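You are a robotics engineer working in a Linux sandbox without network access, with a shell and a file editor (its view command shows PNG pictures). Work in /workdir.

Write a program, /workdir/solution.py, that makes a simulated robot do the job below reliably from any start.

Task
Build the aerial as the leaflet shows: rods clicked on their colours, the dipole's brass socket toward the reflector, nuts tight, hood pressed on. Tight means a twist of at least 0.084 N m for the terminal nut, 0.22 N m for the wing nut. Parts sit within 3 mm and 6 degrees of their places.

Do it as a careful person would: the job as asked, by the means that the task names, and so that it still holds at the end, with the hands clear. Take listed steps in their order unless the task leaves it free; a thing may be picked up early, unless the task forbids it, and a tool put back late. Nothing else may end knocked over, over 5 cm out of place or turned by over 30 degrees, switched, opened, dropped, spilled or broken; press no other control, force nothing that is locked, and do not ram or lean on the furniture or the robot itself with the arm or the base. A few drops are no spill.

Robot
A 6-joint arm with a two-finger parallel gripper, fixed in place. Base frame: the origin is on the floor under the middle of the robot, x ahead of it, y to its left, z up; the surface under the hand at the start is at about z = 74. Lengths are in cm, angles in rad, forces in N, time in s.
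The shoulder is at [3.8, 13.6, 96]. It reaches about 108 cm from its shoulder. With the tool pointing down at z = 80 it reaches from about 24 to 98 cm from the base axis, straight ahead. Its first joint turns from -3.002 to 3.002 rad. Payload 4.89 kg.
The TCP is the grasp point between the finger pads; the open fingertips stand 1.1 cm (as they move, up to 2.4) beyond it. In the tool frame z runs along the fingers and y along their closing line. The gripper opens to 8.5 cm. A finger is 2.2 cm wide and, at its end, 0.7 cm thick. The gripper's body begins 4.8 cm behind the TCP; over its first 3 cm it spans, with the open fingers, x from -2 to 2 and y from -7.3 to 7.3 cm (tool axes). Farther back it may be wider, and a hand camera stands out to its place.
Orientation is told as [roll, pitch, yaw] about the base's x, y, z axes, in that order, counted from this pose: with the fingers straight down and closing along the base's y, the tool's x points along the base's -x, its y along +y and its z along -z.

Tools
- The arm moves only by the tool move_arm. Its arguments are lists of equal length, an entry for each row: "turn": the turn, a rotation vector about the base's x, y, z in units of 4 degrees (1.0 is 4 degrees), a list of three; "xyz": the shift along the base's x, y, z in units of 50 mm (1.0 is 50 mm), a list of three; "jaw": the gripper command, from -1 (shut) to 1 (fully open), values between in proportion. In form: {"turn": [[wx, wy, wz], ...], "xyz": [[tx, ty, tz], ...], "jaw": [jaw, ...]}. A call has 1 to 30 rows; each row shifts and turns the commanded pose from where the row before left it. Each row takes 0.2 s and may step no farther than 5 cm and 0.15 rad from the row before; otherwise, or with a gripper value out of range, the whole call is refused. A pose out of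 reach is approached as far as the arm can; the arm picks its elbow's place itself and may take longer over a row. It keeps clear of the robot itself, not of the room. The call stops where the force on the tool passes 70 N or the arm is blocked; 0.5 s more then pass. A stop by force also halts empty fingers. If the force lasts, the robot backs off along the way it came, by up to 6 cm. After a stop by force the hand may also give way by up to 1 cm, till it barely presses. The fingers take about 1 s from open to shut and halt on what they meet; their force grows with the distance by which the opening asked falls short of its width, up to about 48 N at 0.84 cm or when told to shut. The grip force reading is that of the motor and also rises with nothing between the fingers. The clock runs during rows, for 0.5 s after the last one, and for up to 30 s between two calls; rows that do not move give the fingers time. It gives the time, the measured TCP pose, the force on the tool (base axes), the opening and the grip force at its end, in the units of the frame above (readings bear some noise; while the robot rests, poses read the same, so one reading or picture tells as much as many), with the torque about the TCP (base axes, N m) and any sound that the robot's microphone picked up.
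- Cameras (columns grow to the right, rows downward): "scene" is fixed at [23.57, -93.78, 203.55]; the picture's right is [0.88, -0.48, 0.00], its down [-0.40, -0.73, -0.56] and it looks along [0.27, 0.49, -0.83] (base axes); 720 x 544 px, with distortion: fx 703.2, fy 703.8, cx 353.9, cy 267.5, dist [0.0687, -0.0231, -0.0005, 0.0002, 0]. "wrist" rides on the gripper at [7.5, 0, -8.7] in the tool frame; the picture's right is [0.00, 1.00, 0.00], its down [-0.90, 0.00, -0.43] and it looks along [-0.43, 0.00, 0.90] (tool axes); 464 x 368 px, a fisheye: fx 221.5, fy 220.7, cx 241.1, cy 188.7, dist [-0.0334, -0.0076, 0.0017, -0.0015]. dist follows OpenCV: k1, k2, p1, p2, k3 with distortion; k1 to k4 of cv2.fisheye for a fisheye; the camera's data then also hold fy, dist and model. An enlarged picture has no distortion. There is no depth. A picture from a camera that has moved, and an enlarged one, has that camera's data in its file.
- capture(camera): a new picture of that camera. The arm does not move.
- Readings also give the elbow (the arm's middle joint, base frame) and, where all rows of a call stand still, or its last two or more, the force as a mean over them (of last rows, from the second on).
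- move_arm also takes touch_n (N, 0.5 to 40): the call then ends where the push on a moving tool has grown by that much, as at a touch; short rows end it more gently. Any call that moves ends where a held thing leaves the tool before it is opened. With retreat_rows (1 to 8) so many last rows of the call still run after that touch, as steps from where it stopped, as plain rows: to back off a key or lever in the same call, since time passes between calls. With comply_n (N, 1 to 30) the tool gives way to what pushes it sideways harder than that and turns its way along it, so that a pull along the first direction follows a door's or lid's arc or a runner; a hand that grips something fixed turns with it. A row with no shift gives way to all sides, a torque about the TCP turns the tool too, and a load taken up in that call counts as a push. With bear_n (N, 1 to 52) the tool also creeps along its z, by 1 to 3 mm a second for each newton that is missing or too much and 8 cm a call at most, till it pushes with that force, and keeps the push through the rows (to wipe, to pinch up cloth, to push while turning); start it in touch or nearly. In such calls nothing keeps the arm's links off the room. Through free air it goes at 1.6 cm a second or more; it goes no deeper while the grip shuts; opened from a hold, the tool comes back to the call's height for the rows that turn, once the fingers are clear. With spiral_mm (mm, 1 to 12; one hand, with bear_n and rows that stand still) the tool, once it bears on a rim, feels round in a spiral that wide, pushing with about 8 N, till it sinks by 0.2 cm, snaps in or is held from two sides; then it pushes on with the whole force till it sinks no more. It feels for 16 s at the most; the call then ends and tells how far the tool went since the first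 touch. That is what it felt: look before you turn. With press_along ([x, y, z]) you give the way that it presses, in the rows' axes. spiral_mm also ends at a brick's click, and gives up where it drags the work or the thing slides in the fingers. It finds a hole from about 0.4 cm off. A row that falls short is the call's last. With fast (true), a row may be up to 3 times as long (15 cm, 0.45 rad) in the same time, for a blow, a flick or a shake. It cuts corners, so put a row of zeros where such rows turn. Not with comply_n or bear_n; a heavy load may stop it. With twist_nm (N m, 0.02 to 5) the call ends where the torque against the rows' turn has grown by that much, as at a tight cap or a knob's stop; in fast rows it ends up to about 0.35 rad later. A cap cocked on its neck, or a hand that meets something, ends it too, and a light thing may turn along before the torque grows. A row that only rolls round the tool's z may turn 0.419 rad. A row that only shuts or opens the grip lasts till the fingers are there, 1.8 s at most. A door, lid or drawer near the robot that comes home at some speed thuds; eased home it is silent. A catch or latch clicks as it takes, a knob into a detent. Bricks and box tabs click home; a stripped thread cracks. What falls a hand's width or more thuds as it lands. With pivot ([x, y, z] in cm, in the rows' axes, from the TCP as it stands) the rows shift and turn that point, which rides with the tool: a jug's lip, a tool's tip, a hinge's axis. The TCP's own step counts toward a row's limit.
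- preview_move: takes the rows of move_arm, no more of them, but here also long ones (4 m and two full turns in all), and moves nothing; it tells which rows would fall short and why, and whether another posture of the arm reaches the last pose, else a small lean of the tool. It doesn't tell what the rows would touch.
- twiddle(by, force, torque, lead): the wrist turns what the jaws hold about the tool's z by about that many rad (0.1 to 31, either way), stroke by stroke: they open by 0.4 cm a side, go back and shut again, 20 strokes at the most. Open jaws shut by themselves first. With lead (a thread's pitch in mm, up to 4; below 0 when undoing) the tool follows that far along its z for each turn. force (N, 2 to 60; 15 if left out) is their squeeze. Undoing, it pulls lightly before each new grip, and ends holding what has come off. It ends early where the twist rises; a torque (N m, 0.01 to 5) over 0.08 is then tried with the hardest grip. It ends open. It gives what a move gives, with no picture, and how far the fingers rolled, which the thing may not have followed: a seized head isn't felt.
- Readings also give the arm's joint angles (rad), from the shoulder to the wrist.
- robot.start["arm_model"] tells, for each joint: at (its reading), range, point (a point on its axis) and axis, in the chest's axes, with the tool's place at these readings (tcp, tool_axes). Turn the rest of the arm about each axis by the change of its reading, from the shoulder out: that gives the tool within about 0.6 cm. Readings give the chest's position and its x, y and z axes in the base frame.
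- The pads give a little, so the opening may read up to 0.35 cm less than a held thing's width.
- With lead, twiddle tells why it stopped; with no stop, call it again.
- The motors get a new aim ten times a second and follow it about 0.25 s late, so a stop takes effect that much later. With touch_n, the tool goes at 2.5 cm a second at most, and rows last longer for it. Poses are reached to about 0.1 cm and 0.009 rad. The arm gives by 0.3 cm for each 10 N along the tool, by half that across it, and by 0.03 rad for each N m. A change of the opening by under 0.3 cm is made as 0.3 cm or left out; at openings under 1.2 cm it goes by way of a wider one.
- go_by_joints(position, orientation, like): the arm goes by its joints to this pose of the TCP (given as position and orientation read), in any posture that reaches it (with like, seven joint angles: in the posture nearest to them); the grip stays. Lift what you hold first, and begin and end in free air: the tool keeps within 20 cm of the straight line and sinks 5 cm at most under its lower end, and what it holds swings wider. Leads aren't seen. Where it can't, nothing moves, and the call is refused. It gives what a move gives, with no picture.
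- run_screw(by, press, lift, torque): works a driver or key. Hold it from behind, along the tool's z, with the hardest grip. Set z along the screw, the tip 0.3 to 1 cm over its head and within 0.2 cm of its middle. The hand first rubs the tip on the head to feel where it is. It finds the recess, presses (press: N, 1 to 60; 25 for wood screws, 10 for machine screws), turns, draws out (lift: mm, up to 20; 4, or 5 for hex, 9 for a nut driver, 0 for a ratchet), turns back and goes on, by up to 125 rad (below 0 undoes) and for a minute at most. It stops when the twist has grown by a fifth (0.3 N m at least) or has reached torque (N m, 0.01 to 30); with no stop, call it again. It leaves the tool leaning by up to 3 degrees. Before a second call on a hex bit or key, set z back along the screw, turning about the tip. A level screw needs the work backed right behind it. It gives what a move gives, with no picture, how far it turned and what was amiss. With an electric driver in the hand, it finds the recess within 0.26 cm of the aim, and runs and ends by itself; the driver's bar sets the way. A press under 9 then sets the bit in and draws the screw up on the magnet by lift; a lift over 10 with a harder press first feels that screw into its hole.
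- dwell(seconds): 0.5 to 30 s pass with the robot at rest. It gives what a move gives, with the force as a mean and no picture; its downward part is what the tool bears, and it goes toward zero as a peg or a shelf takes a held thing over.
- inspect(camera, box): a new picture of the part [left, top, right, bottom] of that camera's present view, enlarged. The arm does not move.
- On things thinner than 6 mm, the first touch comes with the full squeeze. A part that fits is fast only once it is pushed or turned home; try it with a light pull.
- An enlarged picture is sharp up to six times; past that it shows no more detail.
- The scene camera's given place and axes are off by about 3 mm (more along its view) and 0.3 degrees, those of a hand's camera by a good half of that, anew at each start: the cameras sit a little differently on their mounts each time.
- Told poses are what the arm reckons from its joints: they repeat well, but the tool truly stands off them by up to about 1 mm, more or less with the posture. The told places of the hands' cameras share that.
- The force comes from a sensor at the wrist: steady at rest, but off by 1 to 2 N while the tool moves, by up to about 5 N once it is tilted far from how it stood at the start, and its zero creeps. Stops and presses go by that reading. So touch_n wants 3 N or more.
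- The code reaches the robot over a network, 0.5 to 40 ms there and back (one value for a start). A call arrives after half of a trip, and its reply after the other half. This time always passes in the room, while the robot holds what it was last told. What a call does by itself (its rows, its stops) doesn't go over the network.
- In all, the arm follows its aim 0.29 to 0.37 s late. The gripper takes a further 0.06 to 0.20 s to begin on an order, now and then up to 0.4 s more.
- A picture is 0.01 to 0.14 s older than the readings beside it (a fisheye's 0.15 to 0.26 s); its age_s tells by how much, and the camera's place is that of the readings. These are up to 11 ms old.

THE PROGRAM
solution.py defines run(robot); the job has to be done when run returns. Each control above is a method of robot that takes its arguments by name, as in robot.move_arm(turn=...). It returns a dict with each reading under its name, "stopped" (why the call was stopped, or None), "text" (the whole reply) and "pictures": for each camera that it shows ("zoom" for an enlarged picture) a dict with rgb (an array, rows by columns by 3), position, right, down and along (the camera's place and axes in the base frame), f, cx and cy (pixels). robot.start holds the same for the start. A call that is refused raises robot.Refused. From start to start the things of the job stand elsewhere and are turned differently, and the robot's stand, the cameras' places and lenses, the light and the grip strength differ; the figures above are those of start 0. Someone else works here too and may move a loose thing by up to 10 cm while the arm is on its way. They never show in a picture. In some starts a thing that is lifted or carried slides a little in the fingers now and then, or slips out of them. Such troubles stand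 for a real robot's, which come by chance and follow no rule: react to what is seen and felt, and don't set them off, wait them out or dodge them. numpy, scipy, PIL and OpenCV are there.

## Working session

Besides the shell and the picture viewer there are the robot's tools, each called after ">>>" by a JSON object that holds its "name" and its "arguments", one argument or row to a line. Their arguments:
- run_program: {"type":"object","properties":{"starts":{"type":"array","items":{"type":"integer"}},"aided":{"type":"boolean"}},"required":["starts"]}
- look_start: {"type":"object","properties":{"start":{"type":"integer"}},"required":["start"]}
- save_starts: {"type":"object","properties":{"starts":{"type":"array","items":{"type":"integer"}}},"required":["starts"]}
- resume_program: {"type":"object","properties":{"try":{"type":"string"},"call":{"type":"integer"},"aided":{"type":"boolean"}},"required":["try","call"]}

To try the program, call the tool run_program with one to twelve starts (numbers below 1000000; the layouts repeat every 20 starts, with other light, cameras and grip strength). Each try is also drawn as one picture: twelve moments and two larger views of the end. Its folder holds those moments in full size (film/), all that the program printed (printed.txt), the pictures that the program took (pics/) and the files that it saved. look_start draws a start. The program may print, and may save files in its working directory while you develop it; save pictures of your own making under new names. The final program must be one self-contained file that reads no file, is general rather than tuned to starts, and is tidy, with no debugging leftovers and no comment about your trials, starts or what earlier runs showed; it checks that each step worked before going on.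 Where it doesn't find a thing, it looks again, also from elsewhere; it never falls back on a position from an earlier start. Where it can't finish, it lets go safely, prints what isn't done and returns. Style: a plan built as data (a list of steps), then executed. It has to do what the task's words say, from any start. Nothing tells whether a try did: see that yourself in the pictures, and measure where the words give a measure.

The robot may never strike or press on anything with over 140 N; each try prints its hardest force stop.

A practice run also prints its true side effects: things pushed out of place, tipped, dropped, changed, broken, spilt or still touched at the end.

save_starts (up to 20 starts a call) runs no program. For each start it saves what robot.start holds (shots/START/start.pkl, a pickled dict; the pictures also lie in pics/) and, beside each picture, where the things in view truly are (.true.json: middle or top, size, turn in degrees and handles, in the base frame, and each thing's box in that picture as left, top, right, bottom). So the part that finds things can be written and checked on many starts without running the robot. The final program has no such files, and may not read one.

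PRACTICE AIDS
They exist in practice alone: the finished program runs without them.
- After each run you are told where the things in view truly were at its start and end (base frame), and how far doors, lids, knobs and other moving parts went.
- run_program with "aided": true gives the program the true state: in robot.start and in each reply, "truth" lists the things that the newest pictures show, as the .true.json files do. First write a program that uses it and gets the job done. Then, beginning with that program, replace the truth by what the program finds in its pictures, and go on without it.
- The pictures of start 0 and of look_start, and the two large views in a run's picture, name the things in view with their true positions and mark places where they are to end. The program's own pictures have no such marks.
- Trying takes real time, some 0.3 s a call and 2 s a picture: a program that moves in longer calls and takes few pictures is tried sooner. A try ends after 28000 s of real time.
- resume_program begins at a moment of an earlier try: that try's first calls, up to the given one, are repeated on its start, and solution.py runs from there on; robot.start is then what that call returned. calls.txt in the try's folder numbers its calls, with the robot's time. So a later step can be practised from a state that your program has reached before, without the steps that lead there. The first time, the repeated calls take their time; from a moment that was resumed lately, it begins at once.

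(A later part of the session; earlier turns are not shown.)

```bash
cd /workdir && cat src/65_planning.py src/70_handling.py src/80_building.py
```

```text
# ---------------------------------------------------------------- grips and moves

Pinch = namedtuple("Pinch", "frame half cost")
Grips = namedtuple("Grips", "tool width cost")
Move = namedtuple("Move", "hold width way_in way_out target")

PAD = 1.1
SPARE = 1.0


def flat_pinch(axis, xs, ys, zs, cost=0.0):
    """A block of a thing that the pads may squeeze along an axis."""
    spans, axes = np.array([xs, ys, zs], float), rot(swing_onto(Y, axis))
    return [Pinch(pose(spans.mean(1), axes), np.abs((spans[:, 1] - spans[:, 0]) / 2 @ axes), cost)]


def tube_pinches(x, z, ys, ways, cost):
    """Ways to squeeze a tube that runs along y, on either side of the thing's middle."""
    return [Pinch(pose((x, s * np.mean(ys), z), rot(angle * Y) @ rot(np.pi / 2 * Z)), np.array([np.ptp(ys) / 2, 0.3, 0.05]), cost)
            for s in both(1) for angle in np.arange(ways) * np.pi / ways]


def pinches_of(kind):
    if kind.endswith("rod"):
        return (flat_pinch(X, both(1.0), both(1.1), (0.1, 1.65)) + flat_pinch(Y, both(0.85), both(1.26), (-1.05, 1.65))
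                + flat_pinch(Z, both(0.85), both(1.1), (-1.2, 1.8), 0.3) + tube_pinches(0, 1.2, (1.5, 6.2), 2, 0.8))
    return {
        "reflector": flat_pinch(X, both(0.9), both(11.8), (0.05, 0.75)) + flat_pinch(Z, both(0.85), both(11.8), (0, 0.8), 0.3),
        "wing nut": flat_pinch(Y, both(0.2), both(0.69), (0.05, 0.75)) + flat_pinch(X, both(1.85), both(0.1), (1.35, 1.45), 0.3)
        + flat_pinch(Z, both(1.0), both(0.3), (0, 1.65), 0.8),
        "dipole": flat_pinch(X, both(2.1), both(3.5), (0.1, 1.45)) + flat_pinch(Y, both(1.9), both(3.7), (0.1, 1.45), 0.4)
        + [p for ys in ((-9, -4), (4, 9)) for p in flat_pinch(X, both(1.8), ys, (0.85, 0.95), 0.3)]
        + [p for x in both(1.5) for p in tube_pinches(x, 0.9, (4, 9), 6, 0.8)],
        "balun": flat_pinch(X, both(0.9), both(0.45), (0.3, 1.1)) + flat_pinch(Y, both(0.7), both(0.65), (0.3, 1.1))
        + flat_pinch(X, both(1.2), both(2.8), (0, 0.16), 1.0),
        "nut": flat_pinch(Y, both(0.15), both(0.66), (0.05, 1.65)) + flat_pinch(Z, both(0.45), both(0.45), (0, 1.7), 0.6),
        "hood": flat_pinch(X, both(2.1), both(3.6), (0.9, 2.8)) + flat_pinch(Y, both(2.0), both(3.7), (0.9, 2.8), 0.3)
        + flat_pinch(Z, both(2.0), both(3.6), (0, 2.9), 0.8),
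    }[kind]


def pinch_grips(shape, pinch):
    """Grips on a pinch from all round its axis; the less of it the pads cover and the farther off the middle, the dearer."""
    width = 2 * pinch.half[1]
    patch = np.array([(x, 0, z) for x in spread(pinch.half[0], 0.2) for z in spread(pinch.half[2], 0.1)])
    body = carry(inv(pinch.frame), np.concatenate([shape.outline, shape.skin[:, :3]]))
    beside = body[np.abs(np.abs(body[:, 1]) - width / 2 - 1.0) < 0.92]
    tools, covers, levers = [], [], []
    for axes in rot(np.radians(np.arange(0, 360, 5.0))[:, None] * Y):
        (x, _, z), (bx, _, bz) = (patch @ axes).T, (beside @ axes).T
        sides = np.linspace(-1, 1, 11 if pinch.cost > 0.5 else 31) * (x.max() + 0.9)
        ends = z.min() + np.arange(0.2, min(np.ptp(z) + 0.9, 3), 0.2 if x.max() > 2 else 0.1)
        side, end = np.array(list(itertools.product(sides, ends))).T[..., None]
        inside = np.minimum(PAD - np.abs(x - side), end - z)
        covered = np.clip(inside / 0.45, 0, 1)
        free = (np.maximum(np.abs(bx - side) - PAD, bz - end).min(-1, initial=1) > 0.2) & (inside.max(-1) > 0.29)
        middles = carry(pinch.frame, covered @ patch / np.maximum(covered.sum(-1, keepdims=True), 1e-6))
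        tools.append((pinch.frame @ pose(np.c_[side, 0 * side, end - fingertip(width)] @ axes.T, axes))[free])
        covers.append(covered.sum(-1)[free])
        levers.append(np.linalg.norm(middles - shape.middle, axis=-1)[free])
    tools, covers, levers = map(np.concatenate, (tools, covers, levers))
    shares = covers / np.minimum(covers.max(), 110)
    keep = shares > 0.1
    costs = pinch.cost - 0.6 * np.log(np.minimum(shares[keep], 1)) + 0.08 * levers[keep]
    tools = np.concatenate([tools[keep], tools[keep] @ pose(axes=rot(np.pi * Z))])
    return Grips(tools, np.full(len(tools), width), np.tile(costs, 2))


@functools.cache
def grips_of(kind):
    """All grips on a kind of thing, with the tool's pose in the thing's frame."""
    return Grips(*map(np.concatenate, zip(*(pinch_grips(SHAPES[kind], pinch) for pinch in pinches_of(kind)))))


def twins(kind, T):
    """The poses in which a thing is the same as in T."""
    count = {"nut": 12, "dipole": 1}.get(kind, 2)
    return T @ pose(axes=rot(np.arange(count)[:, None] * 2 * np.pi / count * Z))


def spare(width):
    """The opening with which the fingers go round a thing of this width."""
    return min(width + SPARE, FULL_OPENING)


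def tightness(gaps, least):
    """A cost that grows as a gap shrinks, and has no bound below the least."""
    return np.where(gaps < least, np.inf, 0.12 / np.maximum(gaps, least))


def by_width(widths, function):
    """Gathers function(which, width) over the sets of grips that have the same width."""
    result = np.zeros(len(widths))
    for width in np.unique(widths):
        result[widths == width] = function(widths == width, width)
    return result


def headroom(tools, widths):
    """How far hands stay above the bench, open or shut."""
    def lowest_ball(which, width):
        balls = np.concatenate([hand_balls(width), hand_balls(spare(width))])
        balls = balls[ConvexHull(balls[:, :3] * (1 + 0.05 * balls[:, 3:])).vertices]
        return (tools[which, 2, :3] @ balls[:, :3].T - balls[:, 3]).min(-1) + tools[which, 2, 3] - BENCH_Z
    return by_width(widths, lowest_ball)


class Planner:
    """Chooses how to grip a thing, how to get it out, and where to put it down if it can't go straight to its seat."""

    def __init__(self, room):
        self.room = room
        self.dice = np.random.default_rng(2)

    def lean_cost(self, tools):
        upright = -tools[:, 2, 2]
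        return np.where(upright > 0.35, 0.4 * (1 - upright) + 3 * np.maximum(0.6 - upright, 0), np.inf)

    def reach_cost(self, tools):
        """The cost of the arm's posture at each tool pose and a little above it."""
        angles, fine, _ = self.room.linkage.solve(tools)
        fine &= self.room.linkage.solve(shifted(tools, 5 * Z))[1]
        return np.where(fine, 0.02 * angles[:, 5] ** 2 + 0.3 * (1 - np.sin(angles[:, 4])), np.inf)

    def room_cost(self, tools, widths, thing):
        """The cost of the gaps that open hands and the arm keep at these tool poses."""
        skip = (thing,)
        gaps = by_width(widths, lambda which, width: np.minimum(
            self.room.hand_gap(tools[which], spare(width), skip, bench=False),
            self.room.hand_gap(tools[which], width, skip, bench=False)))
        return tightness(gaps, 0.13) + tightness(self.room.arm_gap(tools) - 1.0, 0.2)

    def shortlist(self, costs, count):
        """The cheapest entries and a sample of the dearer ones."""
        finite = np.flatnonzero(np.isfinite(costs))
        return finite[np.argsort(costs[finite] - 0.25 * self.dice.gumbel(size=len(finite)))[:count]]

    def reachable(self, thing):
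        """The grips that the arm can bring to a thing without touching the bench, with the thing's pose for each."""
        grips = grips_of(thing.kind)
        poses = twins(thing.kind, thing.pose)[:6 if thing.kind == "nut" else 1]
        which, index = np.nonzero(poses[:, 2, :3] @ grips.tool[:, :3, 2].T < -0.35)
        tools, widths = poses[which] @ grips.tool[index], grips.width[index]
        costs = grips.cost[index] + self.lean_cost(tools) + 0.3 * tightness(headroom(tools, widths), 0.1)
        keep = np.isfinite(costs)
        return tools[keep], Grips(grips.tool[index[keep]], widths[keep], costs[keep] + self.reach_cost(tools[keep]))

    def ways_out(self, thing):
        """Lists of shifts that get a thing clear, so that it can rise freely after the last; short ones come first."""
        skip, along = (thing,), unit(thing.pose[:3, 1] * [1, 1, 0])
        directions = [along, -along, *ring(1, 9, 12)]
        ways = [[3 * Z]] + [[3 * unit(Z + 0.6 * d)] for d in directions]
        ways += [[lift * Z, lift * Z + length * d] for length in (2, 4, 7, 10, 14, 19) for lift in (0.6, 1.3) for d in directions]
        outline, found = carry(thing.pose, thing.shape.outline), []
        for way in ways:
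            shifts, run = self.along(way + [way[-1] + 10 * Z])
            gaps = self.room.clearance(outline + shifts[:, None], 0.0, skip)
            if (gaps >= np.minimum(min(gaps[0], 0) - 0.1 + 0.2 * run, 0.5)).all():
                found.append(way)
            if len(found) >= 14:
                break
        return found

    @staticmethod
    def along(way):
        """Closely spaced shifts along a list of shifts, and the length gone at each."""
        stops = [np.zeros(3)] + list(way)
        shifts = np.concatenate([stops[:1]] + [np.linspace(a, b, 2 + int(np.linalg.norm(b - a) / 0.7))[1:]
                                               for a, b in zip(stops, stops[1:])])
        return shifts, np.r_[0, np.cumsum(np.linalg.norm(np.diff(shifts, axis=0), axis=1))]

    def clear_way(self, tool, opening, ways, skip):
        """The tool poses of the first of these lists of shifts that the hand can follow and rise from; None if none."""
        for way in ways:
            tools = shifted(tool, self.along(way + [way[-1] + 3 * Z])[0])
            gaps = np.minimum(self.room.hand_gap(tools, opening, skip), self.room.arm_gap(tools) - 0.8)
            if gaps.min() >= np.clip(gaps[0] - 0.3, 0.08, 0.25):
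                return shifted(tool, np.array(way))
        return None

    def way_in(self, tool, width):
        """Where the open hand starts from to get to a grip, or goes to when it leaves it."""
        ways = [[length * unit(share * Z - (1 - share) * tool[:3, 2])] for length in (3.5, 7, 12) for share in (0, 0.5, 1)]
        return self.clear_way(tool, spare(width), ways, ())

    def complete(self, thing, tools, grips, target_for):
        """The cheapest of these grips for which there are ways in and out and a target."""
        some = self.shortlist(grips.cost, 1500)
        if not len(some):
            return None
        costs = grips.cost[some] + self.room_cost(tools[some], grips.width[some], thing)
        ways = self.ways_out(thing) if np.isfinite(costs).any() else []
        ranked = some[np.r_[np.argsort(costs)[:8], self.shortlist(costs, 50)]][:np.isfinite(costs).sum() + 8]
        for i in ranked if ways else []:
            load, width = Load(thing, inv(grips.tool[i])), grips.width[i]
            way_in = self.way_in(tools[i], width) if np.isfinite(costs[some == i][0]) else None
            way_out = None if way_in is None else self.clear_way(tools[i], width, ways, (thing,))
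            target = None if way_out is None else target_for(load, width, way_out[-1])
            if target is not None:
                return Move(load.hold, width, [way_in[0], tools[i]], list(way_out), target)
        return None

    def to_seat(self, thing, seat):
        """A move that takes a thing in an upright hand to its seat; None if there is none."""
        tools, grips = self.reachable(thing)
        keep = np.flatnonzero((grips.tool[:, 2, 2] < -0.9999) & np.isfinite(grips.cost))
        tools, grips = tools[keep], Grips(*(column[keep] for column in grips))
        if not len(keep):
            return None
        seats = twins(thing.kind, seat)
        costs = np.array([self.reach_cost(T @ grips.tool) + self.room_cost(T @ grips.tool, grips.width, thing) for T in seats])

        def best_seat(load, width, start):
            i = np.abs(grips.tool - inv(load.hold)).sum((1, 2)).argmin()
            T = seats[costs[:, i].argmin()]
            return T if self.room.route(start, shifted(T @ grips.tool[i], 3 * Z), width, load) is not None else None
        return self.complete(thing, tools, grips._replace(cost=grips.cost + costs.min(0)), best_seat)

    def to_bench(self, thing):
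        """A move that puts a thing on a bare part of the bench, upright or else as nearly so as may be; None if there is none."""
        tools, grips = self.reachable(thing)
        rests = rests_of(thing.kind)
        for axes in sorted(rests, key=lambda axes: -axes[2, 2] - 0.1 * axes[2] @ thing.pose[2, :3]):
            there = laid(thing.shape, np.zeros(3), axes) @ grips.tool
            costs = grips.cost + self.lean_cost(there) + 0.3 * tightness(headroom(there, grips.width), 0.1)
            spots = functools.cache(lambda: self.spots(thing, axes))
            move = self.complete(thing, tools, grips._replace(cost=costs), lambda *held: self.best_spot(*spots(), *held))
            if move is not None:
                return move
        return None

    def spot_for(self, load, tool, width):
        """A bare spot for what the hand holds, in the rest that is nearest to how it hangs; None if there is none."""
        load.thing.pose = tool @ load.hold
        axes = max(rests_of(load.thing.kind), key=lambda axes: axes[2] @ load.thing.pose[2, :3])
        return self.best_spot(*self.spots(load.thing, axes), load, width, tool)

    def spots(self, thing, axes):
        """Poses on the bench with these axes, turned any way, and their costs: roomy, handy and near by is cheap."""
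        room, base = self.room, self.room.linkage.base
        places = carry(room.bench.pose, [(x, y, 0) for x in spread(BENCH_HALF[0], 3) for y in spread(BENCH_HALF[1], 3)])
        radii = np.linalg.norm((places - base)[:, :2], axis=1)
        places = places[(radii > 34) & (radii < 78) & (room.inland(places) > 7)]
        poses = laid(thing.shape, np.repeat(places, 12, 0), np.tile(rot(spread(np.pi, np.pi / 6)[:, None] * Z) @ axes, (len(places), 1, 1)))
        marks = carry(poses, thing.shape.middle + np.linspace(-1, 1, 5)[:, None] * thing.shape.high[1] * Y).reshape(-1, 3)
        free = np.min([t.distance(marks, 12) for t in room.others(thing)] + [room.off_site(marks) + 2, room.inland(marks) + 2], 0)
        middles = at(poses, thing.shape.middle)
        outward = (middles - base) * [1, 1, 0]
        costs = (40 - 25 * (axes[2, 2] > 0.9)) * tightness(free.reshape(-1, 5).min(-1) - 2.5, 1.5) + np.square((np.linalg.norm(outward, axis=1) - 56) / 35)
        costs += 0.012 * np.linalg.norm(middles - thing.middle(), axis=1)
        costs += 3 * np.abs(np.sum(unit(outward) * poses[:, :3, 2], -1) - 0.2)
        return poses, costs

    def best_spot(self, poses, costs, load, width, start):
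        tools = poses @ inv(load.hold)
        some = self.shortlist(costs + self.reach_cost(tools), 250)
        costs = costs[some] + self.reach_cost(tools[some]) + 6 * self.room_cost(tools[some], np.full(len(some), width), load.thing)
        for i in some[np.argsort(costs)[:min(np.isfinite(costs).sum(), 4)]]:
            if self.room.route(start, shifted(tools[i], 2 * Z), width, load) is not None:
                return poses[i]
        return None

    def in_the_way(self, thing):
        """A loose part whose removal would let a thing be moved; None if there is none."""
        near = [t for t in self.room.others(thing) if not t.built and t.kind not in FLAT]
        outline = carry(thing.pose, thing.shape.outline)
        near = sorted((t for t in near if t.distance(outline, 9).min() < 8), key=lambda t: t.distance(outline, 9).min())[:3]
        for group in [[t] for t in near] + [near] * (len(near) > 1):
            rest = copy.copy(self.room)
            rest.things = {name: t for name, t in self.room.things.items() if t not in group}
            if Planner(rest).to_bench(thing) is not None:
                return group[0]
        return None
# ---------------------------------------------------------------- picking up and putting down

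SQUEEZE = {"hood": 0.4}


class Hands:
    """Picks things up, carries them and puts them down."""

    def __init__(self, arm, eyes, planner):
        self.arm, self.eyes, self.planner = arm, eyes, planner

    def pick(self, thing, move):
        arm = self.arm
        arm.set_jaws(spare(move.width), 1)
        arm.travel(move.way_in[0])
        if not self.eyes.still_there(thing):
            raise Setback("the %s has moved" % thing.name)
        grip = move.way_in[1]
        arm.move(shifted(grip, unit((move.way_in[0] - grip)[:3, 3])), grip, step=0.5, touch_n=5, rest=1)
        if gap(arm.tool, grip)[0] > 0.3:
            arm.move(move.way_in[0])
            raise Setback("the fingers met something on their way to the %s" % thing.name)
        arm.gripped = arm.set_jaws(move.width - SQUEEZE.get(thing.kind, 0.9), 3)
        if not -0.38 < arm.gripped - move.width < 0.25:
            arm.set_jaws(spare(move.width))
            arm.move(move.way_in[0])
            raise Setback("the fingers did not close on the %s as they should" % thing.name)
        arm.load = Load(thing, shifted(move.hold, at(inv(arm.tool), grip[:3, 3]) * [1, 0, 1]))
        arm.move(*move.way_out, step=1.5)
        arm.check_load()

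    def tool_for(self, T, height=0.0):
        """The tool's pose that has the load this high above a pose."""
        return shifted(T @ inv(self.arm.load.hold), height * Z)

    def hover(self, T, height):
        """Carries the load to this high above a pose, and makes up for how it has slid."""
        self.arm.travel(self.tool_for(T, height + 1.0))
        self.arm.load = self.arm.load._replace(hold=self.eyes.in_hand(*self.arm.load))
        self.arm.move(self.tool_for(T, height))
        self.arm.check_load()

    def let_go(self, T=None):
        """Opens the fingers, leaving the load where it is or where it will settle, and draws back."""
        arm = self.arm
        thing, hold = arm.load
        thing.pose, arm.load = arm.tool @ hold if T is None else T, None
        arm.set_jaws(spare(arm.gripped + 0.1), 3)
        way = self.planner.way_in(arm.aim, arm.gripped + 0.1)
        arm.move(shifted(arm.aim, -3.5 * arm.aim[:3, 2]) if way is None else way[0], step=1.2)

    def put_down(self, T):
        self.hover(T, 0.8)
        self.arm.move(self.tool_for(T, -0.12), step=0.12, touch_n=3)
        self.arm.check_load()
        self.let_go(T)

    def free(self):
        """Puts down on a bare spot whatever the hand still holds."""
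        arm = self.arm
        if arm.load:
            arm.move(shifted(arm.aim, 3.5 * Z), step=1.0)
            arm.check_load()
            spot = self.planner.spot_for(arm.load, arm.aim, arm.opening)
            if spot is None:
                raise Setback("there is no room for the %s" % arm.load.thing.name)
            arm.travel(self.tool_for(spot, 2.0))
            arm.move(self.tool_for(spot, -1.0), step=0.15, touch_n=3)
            self.let_go()

    def put_aside(self, thing, depth=0):
        """Moves a thing to a bare spot, and before it any loose part that is in its way."""
        move = self.planner.to_bench(thing)
        if move is not None:
            self.pick(thing, move)
            return self.put_down(move.target)
        hindrance = self.planner.in_the_way(thing) if depth < 2 else None
        if hindrance is None:
            raise Setback("there is no way to grip the %s" % thing.name)
        self.eyes.locate(hindrance)
        return self.put_aside(hindrance, depth + 1)

    def fetch(self, thing, seat):
        """Takes a thing in a grip that suits its seat, first standing it up if need be; returns the seat turned to suit."""
        for _ in range(6):
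            self.eyes.locate(thing)
            move = self.planner.to_seat(thing, seat)
            if move is not None:
                self.pick(thing, move)
                return move.target
            self.put_aside(thing)
        raise Setback("the %s won't stand up" % thing.name)
# ---------------------------------------------------------------- building

THINGS = [*FLAT, "dipole", *(colour + " rod" for colour in ROD_LENGTHS), "reflector", "hood", "balun",
          "first nut", "second nut", "wing nut"]


class Builder:
    """The steps of the job. Each checks its result, and raises Setback if it has to be tried anew."""

    def __init__(self, robot):
        kinds = {"first nut": "nut", "second nut": "nut"}
        self.things = {name: Thing(name, kinds.get(name)) for name in THINGS}
        self.room = Room(Linkage(robot.start), self.things)
        self.arm = Arm(robot, self.room)
        self.eyes, self.planner = Eyes(robot, self.arm, self.room), Planner(self.room)
        self.hands = Hands(self.arm, self.eyes, self.planner)

    def seat_of(self, part):
        return self.things["jig"].pose @ pose(SEATS[part.name])

    def find(self, jig):
        """Surveys the bench and measures the jig."""
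        views = self.eyes.begin()
        if jig.pose is None or self.things["leaflet"].pose is None:
            raise Setback("the jig or the leaflet is not to be seen")
        self.eyes.calibrate(views)
        jig.built = True

    def clear(self, jig):
        """Takes away the parts that the aerial would cover."""
        for name in list(SEATS)[1:]:
            part = self.things[name]
            for _ in range(3):
                if part.pose is not None and self.room.off_site(carry(part.pose, part.shape.outline)).min() < 1:
                    self.eyes.locate(part)
                    self.hands.put_aside(part)
```

```bash
cd /workdir && cat src/50_pictures.py src/55_fitting.py
```

```text
# ---------------------------------------------------------------- pictures

# Each material: how much its colour scatters, then its colours from deep shade to full light.
PALETTE = {
    "bench": (0.1, (16, 31, 24), (37, 62, 53), (52, 84, 73), (68, 103, 90), (84, 122, 108)),
    "red": (0.3, (17, 3, 2), (61, 7, 6), (140, 30, 25), (165, 47, 43), (183, 69, 65)),
    "orange": (0.3, (37, 12, 2), (78, 32, 5), (167, 84, 22), (183, 99, 40), (194, 117, 57)),
    "yellow": (0.4, (25, 20, 1), (64, 55, 3), (171, 153, 16), (189, 173, 43), (201, 189, 69)),
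    "green": (0.25, (2, 15, 4), (7, 53, 14), (29, 111, 41), (54, 131, 64), (72, 147, 81)),
    "blue": (0.25, (1, 5, 13), (5, 19, 53), (27, 61, 128), (48, 82, 151), (67, 98, 162)),
    "navy": (0.16, (2, 6, 12), (8, 18, 31), (24, 42, 62), (38, 58, 82), (53, 72, 94)),
    "black": (0.1, (2, 3, 3), (5, 7, 6), (19, 21, 21), (50, 54, 52), (95, 105, 97)),
    "brass": (0.3, (13, 13, 0), (31, 32, 3), (89, 67, 7), (198, 169, 46), (230, 213, 69)),
    "wood": (0.1, (22, 18, 7), (62, 51, 28), (123, 104, 65), (153, 133, 88), (171, 153, 105)),
    "grey": (0.1, (17, 23, 21), (33, 40, 37), (103, 112, 111), (131, 142, 141), (150, 160, 158)),
    "metal": (0.1, (19, 34, 33), (69, 80, 74), (128, 139, 130), (211, 224, 214), (238, 251, 246)),
    "paper": (0.1, (18, 26, 29), (61, 65, 57), (148, 155, 140), (173, 181, 165), (189, 194, 179)),
    "circuit": (0.16, (8, 38, 17), (19, 71, 35), (29, 93, 49), (55, 115, 72), (67, 135, 86)),
    "core": (0.5, (2, 3, 1), (5, 6, 3), (37, 22, 15), (126, 63, 31), (193, 117, 58)),
}
MATERIALS = list(PALETTE)
SHADE_RANKS = (0.0, 0.12, 0.5, 0.88, 1.0)
BENCH_GREEN = np.array([55, 88, 76])
LEVELS = 56


def colour_bins(rgb):
    """The cell of each colour in a cube that is finer toward black."""
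    cells = np.minimum(np.sqrt(np.maximum(rgb, 0) / 290) * LEVELS, LEVELS - 1).astype(np.int32)
    return (cells[..., 0] * LEVELS + cells[..., 1]) * LEVELS + cells[..., 2]


def colour_density(scatter, *shades, n=100000):
    """How likely a material is to show each cell of the colour cube."""
    dice = np.random.default_rng(0)
    light = dice.random(n)
    roots = np.array([np.interp(light, SHADE_RANKS, channel) for channel in np.sqrt(shades).T]).T
    blur = scatter * np.exp(0.4 * dice.normal(size=(n, 1))) * (dice.normal(size=(n, 3)) + 1.5 * dice.normal(size=(n, 1)))
    counts = np.bincount(colour_bins(np.maximum(roots + blur, 0) ** 2), minlength=LEVELS ** 3)
    return gaussian_filter(counts.reshape((LEVELS,) * 3) / n, 0.5).ravel()


@functools.cache
def densities():
    return np.array([colour_density(*PALETTE[name]) for name in MATERIALS], np.float32)


@functools.cache
def stray_density():
    """How likely a colour is for something that has not been accounted for."""
    return 0.25 * densities().mean(0) + 0.05 / LEVELS ** 3


@functools.cache
def hand_shape(opening):
    """The part of the hand that the wrist camera sees, in the tool's frame."""
    tip, y = fingertip(opening), opening / 2
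    spans = [(1.2, y - 0.06, y + 0.85, tip - 3.9, tip + 0.1), (0.9, y + 0.6, y + 1.45, tip - 3.9, tip - 0.5),
             (1.6, y - 0.2, y + 3.3, tip - 6, tip - 3.7), (2.1, 0, 7.5, -10, -4.0)]
    return Shape([box("black", both(x), (s * y0, s * y1), (z0, z1)) for x, y0, y1, z0, z1 in spans for s in both(1)], spacing=9)


def camera_of(picture):
    return pose(picture["position"], np.c_[picture["right"], picture["down"], picture["along"]])


class View:
    """An enlarged picture of the wrist camera. Colours are weighed at half its size, edges are sought in full."""

    def __init__(self, picture, tool, opening):
        self.picture, self.tool, self.opening = picture, tool, opening
        self.rgb, self.f, self.centre = picture["rgb"], picture["f"], np.array([picture["cx"], picture["cy"]])
        self.told = inv(tool) @ camera_of(picture)
        self.small = cv2.resize(self.rgb, None, fx=0.5, fy=0.5, interpolation=cv2.INTER_AREA)
        self.adjust(pose(), np.ones(3))

    def adjust(self, correction, gains):
        """Applies the correction of the camera's mount and the white balance."""
        self.camera = self.tool @ correction @ self.told
        glare = self.small.min(-1, keepdims=True) > 230
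        self.eye, self.bins = self.camera[:3, 3], colour_bins(np.where(glare, PALETTE["metal"][-1], self.small * gains))
        self.smooth = cv2.GaussianBlur(np.sqrt(self.rgb * gains / 255 + 0.02).astype(np.float32), (0, 0), 0.9)
        self.layers = {}

    def project(self, points):
        """Pixels and depths of points."""
        local = carry(inv(self.camera), points)
        return local[..., :2] / np.maximum(local[..., 2:], 1.0) * self.f + self.centre, local[..., 2]

    def cells(self, pixels):
        """Flat places of pixels in the half-size picture, and whether they are in it."""
        rows, columns = self.bins.shape
        u, v = np.floor((pixels[..., 0] + 0.5) / 2).astype(int), np.floor((pixels[..., 1] + 0.5) / 2).astype(int)
        inside = (u >= 0) & (u < columns) & (v >= 0) & (v < rows)
        return np.where(inside, v * columns + u, 0), inside

    def grid(self):
        v, u = 2.0 * np.indices(self.bins.shape) + 0.5
        return np.stack([(u - self.centre[0]) / self.f, (v - self.centre[1]) / self.f, np.ones_like(u)], -1)

    def floor(self, height=0.0):
        """Where each half-size pixel meets a level at this height above the bench."""
        rays = self.grid @ self.camera[:3, :3].T
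        return self.eye + rays * (BENCH_Z + height - self.eye[2]) / np.minimum(rays[..., 2:], -0.05)

    def layer(self, shape, T):
        """Windows of the half-size picture with the depth at which each solid of a shape is seen, and its material."""
        key = id(shape), T.tobytes()
        if key not in self.layers:
            local, windows = inv(T) @ self.camera, []
            for i, corners in enumerate(shape.corners):
                pixels, depth = self.project(carry(T, corners))
                low, high = np.clip([pixels.min(0) / 2, pixels.max(0) / 2 + 2], 0, self.bins.shape[::-1]).astype(int)
                if (high > low).all() and depth.max() > 1:
                    window = np.s_[low[1]:high[1], low[0]:high[0]]
                    rays = self.grid[window]
                    enter, leave = shape.spans(local[:3, 3], rays.reshape(-1, 3) @ local[:3, :3].T, slice(i, i + 1))
                    seen = np.where((leave > enter) & (enter > 0), enter, np.inf).reshape(rays.shape[:2])
                    windows.append((window, seen, MATERIALS.index(shape.solids[i].colour)))
            self.layers[key] = windows
        return self.layers[key]

    def expect(self, things):
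        """Depth and material that the hand and the known things lead one to expect at each half-size pixel."""
        depth, material = np.full(self.bins.shape, np.inf, np.float32), np.zeros(self.bins.shape, int)
        for shape, T in [(hand_shape(round(self.opening, 1)), self.tool)] + [(t.shape, t.pose) for t in things]:
            for window, seen, index in self.layer(shape, T):
                material[window][seen < depth[window]] = index
                depth[window] = np.minimum(depth[window], seen)
        return depth, material


class Evidence:
    """How much each pixel of a view speaks for each material of a shape (-1 to 1), given the known things."""

    def __init__(self, view, shape, known):
        self.view, self.shape = view, shape
        depth, material = view.expect(known)
        self.depth = cv2.erode(depth, np.ones((3, 3))).ravel()
        kernel = np.ones((5, 5))
        near = [cv2.erode(material.astype(np.uint8), kernel), cv2.dilate(material.astype(np.uint8), kernel), material]
        expected = np.max([densities()[m, view.bins] for m in near], 0) + stray_density()[view.bins]
        self.colours = sorted({s.colour for s in shape.solids}, key=[s.colour for s in shape.solids].index)
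        likely = np.array([densities()[MATERIALS.index(c), view.bins] for c in self.colours])
        self.maps = ((likely - expected) / (likely + expected) * np.isfinite(depth)).reshape(len(self.colours), -1)
        self.colour_of = np.array([self.colours.index(s.colour) for s in shape.solids])[shape.skin_solid]
        self.shiny = np.array([s.colour == "metal" for s in shape.solids])[shape.skin_solid]

    def weigh(self, poses, some=slice(None)):
        """For each pose, the area that speaks for it less that against it, and the whole area seen."""
        shape, view = self.shape, self.view
        result = np.zeros((2, len(poses)))
        pixels, depth = view.project(at(poses, shape.middle))
        reach = 1.4 * shape.radius * view.f / np.maximum(depth, 1)[:, None]
        near = ((pixels > -reach) & (pixels < len(view.rgb) + reach)).all(-1)
        if near.any():
            poses = poses[near]
            areas = shape.shown[:, some][np.argmax((at(inv(poses), view.eye) - shape.middle) @ DIRECTIONS.T, -1)]
            local = carry((inv(view.camera) @ poses).astype(np.float32), shape.skin[some, :3].astype(np.float32))
            cells, inside = view.cells(local[..., :2] / np.maximum(local[..., 2:], 1) * view.f + view.centre.astype(np.float32))
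            areas = areas * (inside & (local[..., 2] < self.depth[cells] + 0.3))
            if self.shiny.any():
                upward = poses[:, 2, :3] @ shape.skin[some, 3:6].T
                areas = areas * np.where(self.shiny[some], np.clip(2.5 * upward - 0.2, 0, 1), 1)
            result[:, near] = (areas * self.maps[self.colour_of[some], cells]).sum(-1), areas.sum(-1)
        return result

    def spots(self, height):
        """Places on the bench where the shape's main material shows, each with the area that it stands for."""
        strong = cv2.blur(self.maps[0].reshape(self.view.bins.shape), (3, 3)) > 0.3
        places = self.view.floor(height)[strong]
        return places, np.square(places - self.view.eye).sum(-1) * (2 / self.view.f) ** 2
# ---------------------------------------------------------------- finding a thing's pose

FLAT = ("jig", "leaflet", "board", "long batten", "short batten")
STEADY = ("dipole", "hood", "balun", "reflector")


def rests_of(kind):
    """The axes with which a kind of thing can lie on the bench; upright comes first."""
    sides = {"hood": [X, Y], "wing nut": [X]}.get(kind, [Y])
    turns = [] if kind in FLAT else [s * np.pi / 2 * axis for axis in sides for s in both(1)] + [np.pi * Y]
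    return rot([0 * X] + turns)


def laid(shape, middles, axes, lifts=0.0):
    """Poses with these axes whose middles lie over these places, and whose lowest points are at the lifts."""
    places = middles - axes @ shape.middle
    places[..., 2] = BENCH_Z + lifts - (axes[..., 2, :] @ shape.hull.T).min(-1)
    return pose(places, axes)


def lowest(shape, poses):
    return (poses[..., 2, :3] @ shape.hull.T).min(-1) + poses[..., 2, 3] - BENCH_Z


class Search:
    """Breeds poses of a thing till they explain the colours in some views."""

    def __init__(self, thing, views, known, dice):
        self.kind, self.shape, self.dice = thing.kind, thing.shape, dice
        self.evidence = [Evidence(view, self.shape, known) for view in views]
        self.area = self.shape.shown.sum(1).max()

    def weigh(self, poses, samples=None):
        count = len(self.shape.skin)
        some = slice(None) if samples is None or samples >= count else self.dice.permutation(count)[:samples]
        scale = count / min(samples or count, count)
        return sum(e.weigh(poses, some) for e in self.evidence) * scale / self.area

    def score(self, poses, samples=None):
        """The evidence for each pose, less a little for lying high, askew or, if it is steady on its feet, overturned."""
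        support, seen = self.weigh(poses, samples)
        askew = np.sqrt(np.maximum(1 - np.abs(poses[:, 2, :3]).max(-1) ** 2, 0))
        overturned = (self.kind in STEADY) * (poses[:, 2, 2] < 0.5)
        return support - seen * (0.03 * lowest(self.shape, poses) + 0.12 * np.minimum(askew, 0.3) + 0.12 * overturned)

    def quality(self, T):
        """The share of what is seen of the thing that speaks for this pose, and how much is seen."""
        support, seen = self.weigh(T[None])[:, 0]
        return support / max(seen, 0.25), seen

    def seeds(self, allowed, count):
        main = self.shape.skin[self.evidence[0].colour_of == 0, :3]
        places, areas = map(np.concatenate, zip(*(e.spots(1.0) for e in self.evidence)))
        areas = areas * allowed(places)
        if not areas.any():
            return np.zeros((0, 4, 4))
        crowd = np.unique(np.round(places[:, :2] / 3), axis=0, return_inverse=True)[1].ravel()
        odds = areas / np.sqrt(np.bincount(crowd, areas)[crowd] + 1e-9)
        rests = rests_of(self.kind)
        axes = rot(self.dice.uniform(-np.pi, np.pi, (count, 1)) * Z) @ rests[self.dice.integers(len(rests), size=count)]
        anchors = main[self.dice.integers(len(main), size=count)] - self.shape.middle
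        places = places[self.dice.choice(len(places), count, p=odds / odds.sum())]
        return laid(self.shape, places - 0.7 * (axes @ anchors[..., None])[..., 0], axes)

    def offspring(self, poses, stride):
        n, shape, dice = len(poses), self.shape, self.dice
        sizes = stride * np.exp(dice.uniform(-2.2, 0, (n, 1)))
        halves = (shape.high - shape.low) / 2
        axes, lifts = poses[:, :3, :3], lowest(shape, poses)
        steps = axes @ (sizes * dice.normal(size=(n, 3)) * np.sqrt(halves / halves.mean()))[..., None]
        middles = at(poses, shape.middle) + steps[..., 0]
        axes = rot(sizes * dice.normal(size=(n, 1)) / shape.radius * Z) @ axes
        leap = dice.random(n)
        if self.kind in FLAT:
            return laid(shape, middles, rot(np.pi * (leap < 0.1)[:, None] * Z) @ axes)
        levers = np.sqrt(np.square(halves).sum() - np.square(halves))
        axes = axes @ rot(1.5 * sizes * dice.normal(size=(n, 3)) / levers * (dice.random((n, 3)) < 0.3))
        flips = np.eye(3)[dice.choice(3, n, p=halves / halves.sum())] * dice.integers(1, 4, (n, 1)) * np.pi / 2
        axes = axes @ rot(flips * (leap < 0.12)[:, None])
        nearest = np.eye(3)[np.abs(axes[:, 2]).argmax(-1)] * np.sign(axes[:, 2])
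        axes = rot(swing_onto((axes @ nearest[..., None])[..., 0], Z) * (leap > 0.85)[:, None]) @ axes
        lifts = lifts + 1.5 * sizes[:, 0] * dice.normal(size=n) * (dice.random(n) < 0.35)
        return laid(shape, middles, axes, np.clip(lifts, 0, 3) * (dice.random(n) > 0.1))

    def distinct(self, poses, scores, count, apart):
        """The best poses that differ from each other."""
        order = np.argsort(-scores)[:400]
        marks = carry(poses[order], self.shape.middle + np.diag(np.maximum(self.shape.high - self.shape.low, 3) / 2))
        keep, free = [], np.ones(len(order), bool)
        while free.any() and len(keep) < count:
            keep.append(free.argmax())
            free &= np.linalg.norm(marks - marks[keep[-1]], axis=-1).max(-1) > apart
        return poses[order[keep]]

    def run(self, allowed, guesses=(), count=4000):
        """The best pose, or None where nothing of the thing's colour shows."""
        poses = np.concatenate([self.seeds(allowed, count), np.reshape(guesses, (-1, 4, 4))])
        if not len(poses):
            return None
        poses = np.concatenate([self.distinct(poses, self.score(poses, 120), 40, 1.2), np.reshape(guesses, (-1, 4, 4))])
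        size = 0.5 + 0.1 * self.shape.radius
        for keep, stride, samples in [(20, 1.5, 150)] * 3 + [(10, 1.0, 250)] * 4 + [(4, 0.6, 500)] * 4 + [(1, 0.3, 900)] * 3:
            brood = np.repeat(poses, 120000 // samples // len(poses), 0)
            poses = np.concatenate([poses, self.offspring(brood, stride * size)])
            poses = self.distinct(poses, self.score(poses, samples) - 9 * ~allowed(at(poses, self.shape.middle)), keep, 1.2)
        return poses[0]


def contour(shape, T, view, depth):
    """The edges of a shape that a view shows: places, unit normals in the picture, and weights."""
    eye = at(inv(T), view.eye)
    core, tangent, first, second, rounding = np.split(shape.edges, [3, 6, 9, 12], axis=1)
    sight = unit(eye - core)
    facing = np.c_[np.sum(first * sight, -1), np.sum(second * sight, -1)]
    bulge, across = unit(first + second), unit(np.cross(tangent, sight))
    across *= np.where(np.sum(across * bulge, -1) < 0, -1, 1)[:, None]
    crease = (facing > 0.08).all(-1)
    places = core + rounding * np.where(crease[:, None], bulge, across)
    lit = (np.c_[first @ T[2, :3], second @ T[2, :3]] > 0.4) & (facing > 0)
    mirror = np.array([s.colour == "metal" and not s.round for s in shape.solids])[shape.edge_solid]
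    weights = np.where(mirror, np.where(lit.any(-1), 1.0, 0.15), np.where(crease, 0.25, 1.0))
    weights = np.where(shape.edge_solid < 0, 1.0, weights) * (facing.max(-1) >= 0)
    weights *= np.linalg.norm(np.cross(tangent, sight), axis=-1) * ~shape.hides(places, eye, shape.edge_solid)
    places = carry(T, places)
    pixels, distance = view.project(places)
    cells, inside = view.cells(pixels)
    weights *= inside & (distance < depth[cells] + 0.4)
    along = unit(view.project(places + 0.01 * tangent @ T[:3, :3].T)[0] - pixels)
    keep = weights > 0.05
    return places[keep], (along[:, ::-1] * [1, -1])[keep], weights[keep]


def common_shift(strength, normals, weights, reach):
    """The shift of all edge samples together that puts most of them on edges, as an offset along each normal."""
    shifts = np.array(list(itertools.product(np.linspace(-reach, reach, 21), repeat=2)))
    shifts = shifts[np.linalg.norm(shifts, axis=1) <= reach]
    widened = maximum_filter1d(strength, 2 * int(reach / 16) + 1, axis=1)
    cells = np.round(normals @ shifts.T).astype(int) + strength.shape[1] // 2
    votes = weights @ np.take_along_axis(widened, cells, 1) * (1 - 0.3 * np.square(shifts / reach).sum(-1))
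    return normals @ shifts[votes.argmax()]


def edge_offsets(view, pixels, normals, weights, reach):
    """How far along each normal the matching edge lies, in pixels, and how far that may be trusted (0 to 1)."""
    steps = np.arange(-np.ceil(reach) - 4, np.ceil(reach) + 5)
    lines = pixels[:, None] + steps[:, None] * normals[:, None]
    profile = sum(cv2.remap(view.smooth, (lines + side * (normals[:, ::-1] * [1, -1])[:, None]).astype(np.float32), None,
                            cv2.INTER_LINEAR, borderMode=cv2.BORDER_REPLICATE) for side in (-2, 0, 2)) / 3
    slope = np.linalg.norm(profile[:, 2:] - profile[:, :-2], axis=-1)
    left, middle, right = slope[:, :-2], slope[:, 1:-1], slope[:, 2:]
    clarity = middle ** 2 / (middle ** 2 + 0.04 ** 2)
    strength = clarity * middle ** 0.3
    apart = (steps[2:-2] - common_shift(strength, normals, weights, reach)[:, None]) / max(0.6 * reach, 2.0)
    peaks = (middle >= left) & (middle >= right)
    best = (np.arange(len(pixels)), np.argmax(strength * peaks * np.exp(-np.square(apart)), -1))
    between = (right - left)[best] / np.maximum(2 * (2 * middle - left - right)[best], 1e-6)
    return steps[2:-2][best[1]] + np.clip(between, -0.5, 0.5), (clarity * peaks / (1 + np.square(2 * apart)))[best]


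def nudged(T, step, centre):
    return shifted(turned(T, step[3:], centre), step[:3])


def edge_equations(shape, T, view, depth, reach):
    """Weighted rows that tie a small shift and turn of the pose, about its middle, to the edges seen (in cm)."""
    places, normals, weights = contour(shape, T, view, depth)
    if len(places) < 4:
        return np.zeros((0, 3)), np.zeros((0, 3)), np.zeros(0), np.zeros(0), np.zeros(2)
    pixels, distance = view.project(places)
    scale = view.f / np.median(distance)
    offsets, clarity = edge_offsets(view, pixels, normals, weights, max(reach * scale, 1.0))
    planes = np.c_[normals, -np.sum(normals * (pixels - view.centre), -1) / view.f] @ view.camera[:3, :3].T
    planes *= (view.f / distance / scale)[:, None]
    trust = weights * clarity
    return places, planes, offsets / scale, trust * min(scale / 30, 1.5) ** 2, np.array([trust.sum(), weights.sum()])


def fit_edges(shape, T, views, known, freedom, reach=0.35, axes=np.eye(3)):
    """Refines a pose by the edges in some views; freedom gives how far it may shift (cm) and turn (rad) on each of the axes.

    Returns the pose and the share of its edges that were found.
    """
    depths = [cv2.erode(view.expect(known)[0], np.ones((3, 3))).ravel() for view in views]
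    springs = np.kron(np.eye(2), axes) * 0.03 / freedom
    stiffness, moved = springs @ springs.T, np.zeros(6)
    for span in np.geomspace(reach, 0.05, 8):
        centre = at(T, shape.middle)
        *columns, tallies = zip(*(edge_equations(shape, T, view, depth, span) for view, depth in zip(views, depths)))
        places, planes, offsets, trust = map(np.concatenate, columns)
        rows = np.c_[planes, np.cross(places - centre, planes)]
        step = np.linalg.solve(rows.T * trust @ rows + stiffness, rows.T * trust @ offsets - stiffness @ moved)
        T, moved = nudged(T, step, centre), moved + step
    found, shown = sum(tallies) + np.array([0, 1e-6])
    return T, found / shown


def fit_mount(jig, views, known, gains):
    """The correction of the camera's mount with which views of the jig from several sides agree; refines the jig's pose."""
    stiffness = np.diag((0.25 / np.array([2, 2, 0.07, 0.002, 0.002, 0.1, 0.2, 0.2, 0.2, 0.004, 0.004, 0.004])) ** 2)
    correction, moved = pose(), np.zeros(12)
    depths = [cv2.erode(view.expect(known)[0], np.ones((3, 3))).ravel() for view in views]
    for span in np.geomspace(1.2, 0.05, 10):
        centre, normal, right = jig.middle(), stiffness.copy(), -stiffness @ moved
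        for view, depth in zip(views, depths):
            places, planes, offsets, trust, _ = edge_equations(jig.shape, jig.pose, view, depth, span)
            axes = view.tool[:3, :3]
            rows = np.c_[planes, np.cross(places - centre, planes), -planes @ axes, -np.cross(places - view.eye, planes) @ axes]
            normal, right = normal + rows.T * trust @ rows, right + rows.T * trust @ offsets
        step = np.linalg.solve(normal, right)
        jig.pose, moved = nudged(jig.pose, step[:6], centre), moved + step
        correction = nudged(correction, step[6:], at(correction, views[0].told[:3, 3]))
        for view in views:
            view.adjust(correction, gains)
    return correction


def knurl_lead(T, views):
    """How much rougher the side of a terminal nut looks on its upper half than on its lower."""
    roughness = np.full(2, 1e-3)
    for view in views:
        eye = at(inv(T), view.eye)
        angles = np.arctan2(eye[1], eye[0]) + np.linspace(-0.9, 0.9, 37)
        for half, heights in enumerate((np.linspace(0.15, 0.6, 6), np.linspace(1.0, 1.55, 6))):
            places = np.array([np.c_[0.64 * np.cos(angles), 0.64 * np.sin(angles), np.full(37, z)] for z in heights])
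            pixels = view.project(carry(T, places))[0].astype(np.float32)
            shades = np.log(cv2.remap(view.rgb, pixels, None, cv2.INTER_LINEAR)[..., 0].mean(0) + 20)
            roughness[half] += np.sort(np.abs(np.diff(shades[::2], 2)))[:-3].mean()
    return np.log(roughness[1] / roughness[0])
```

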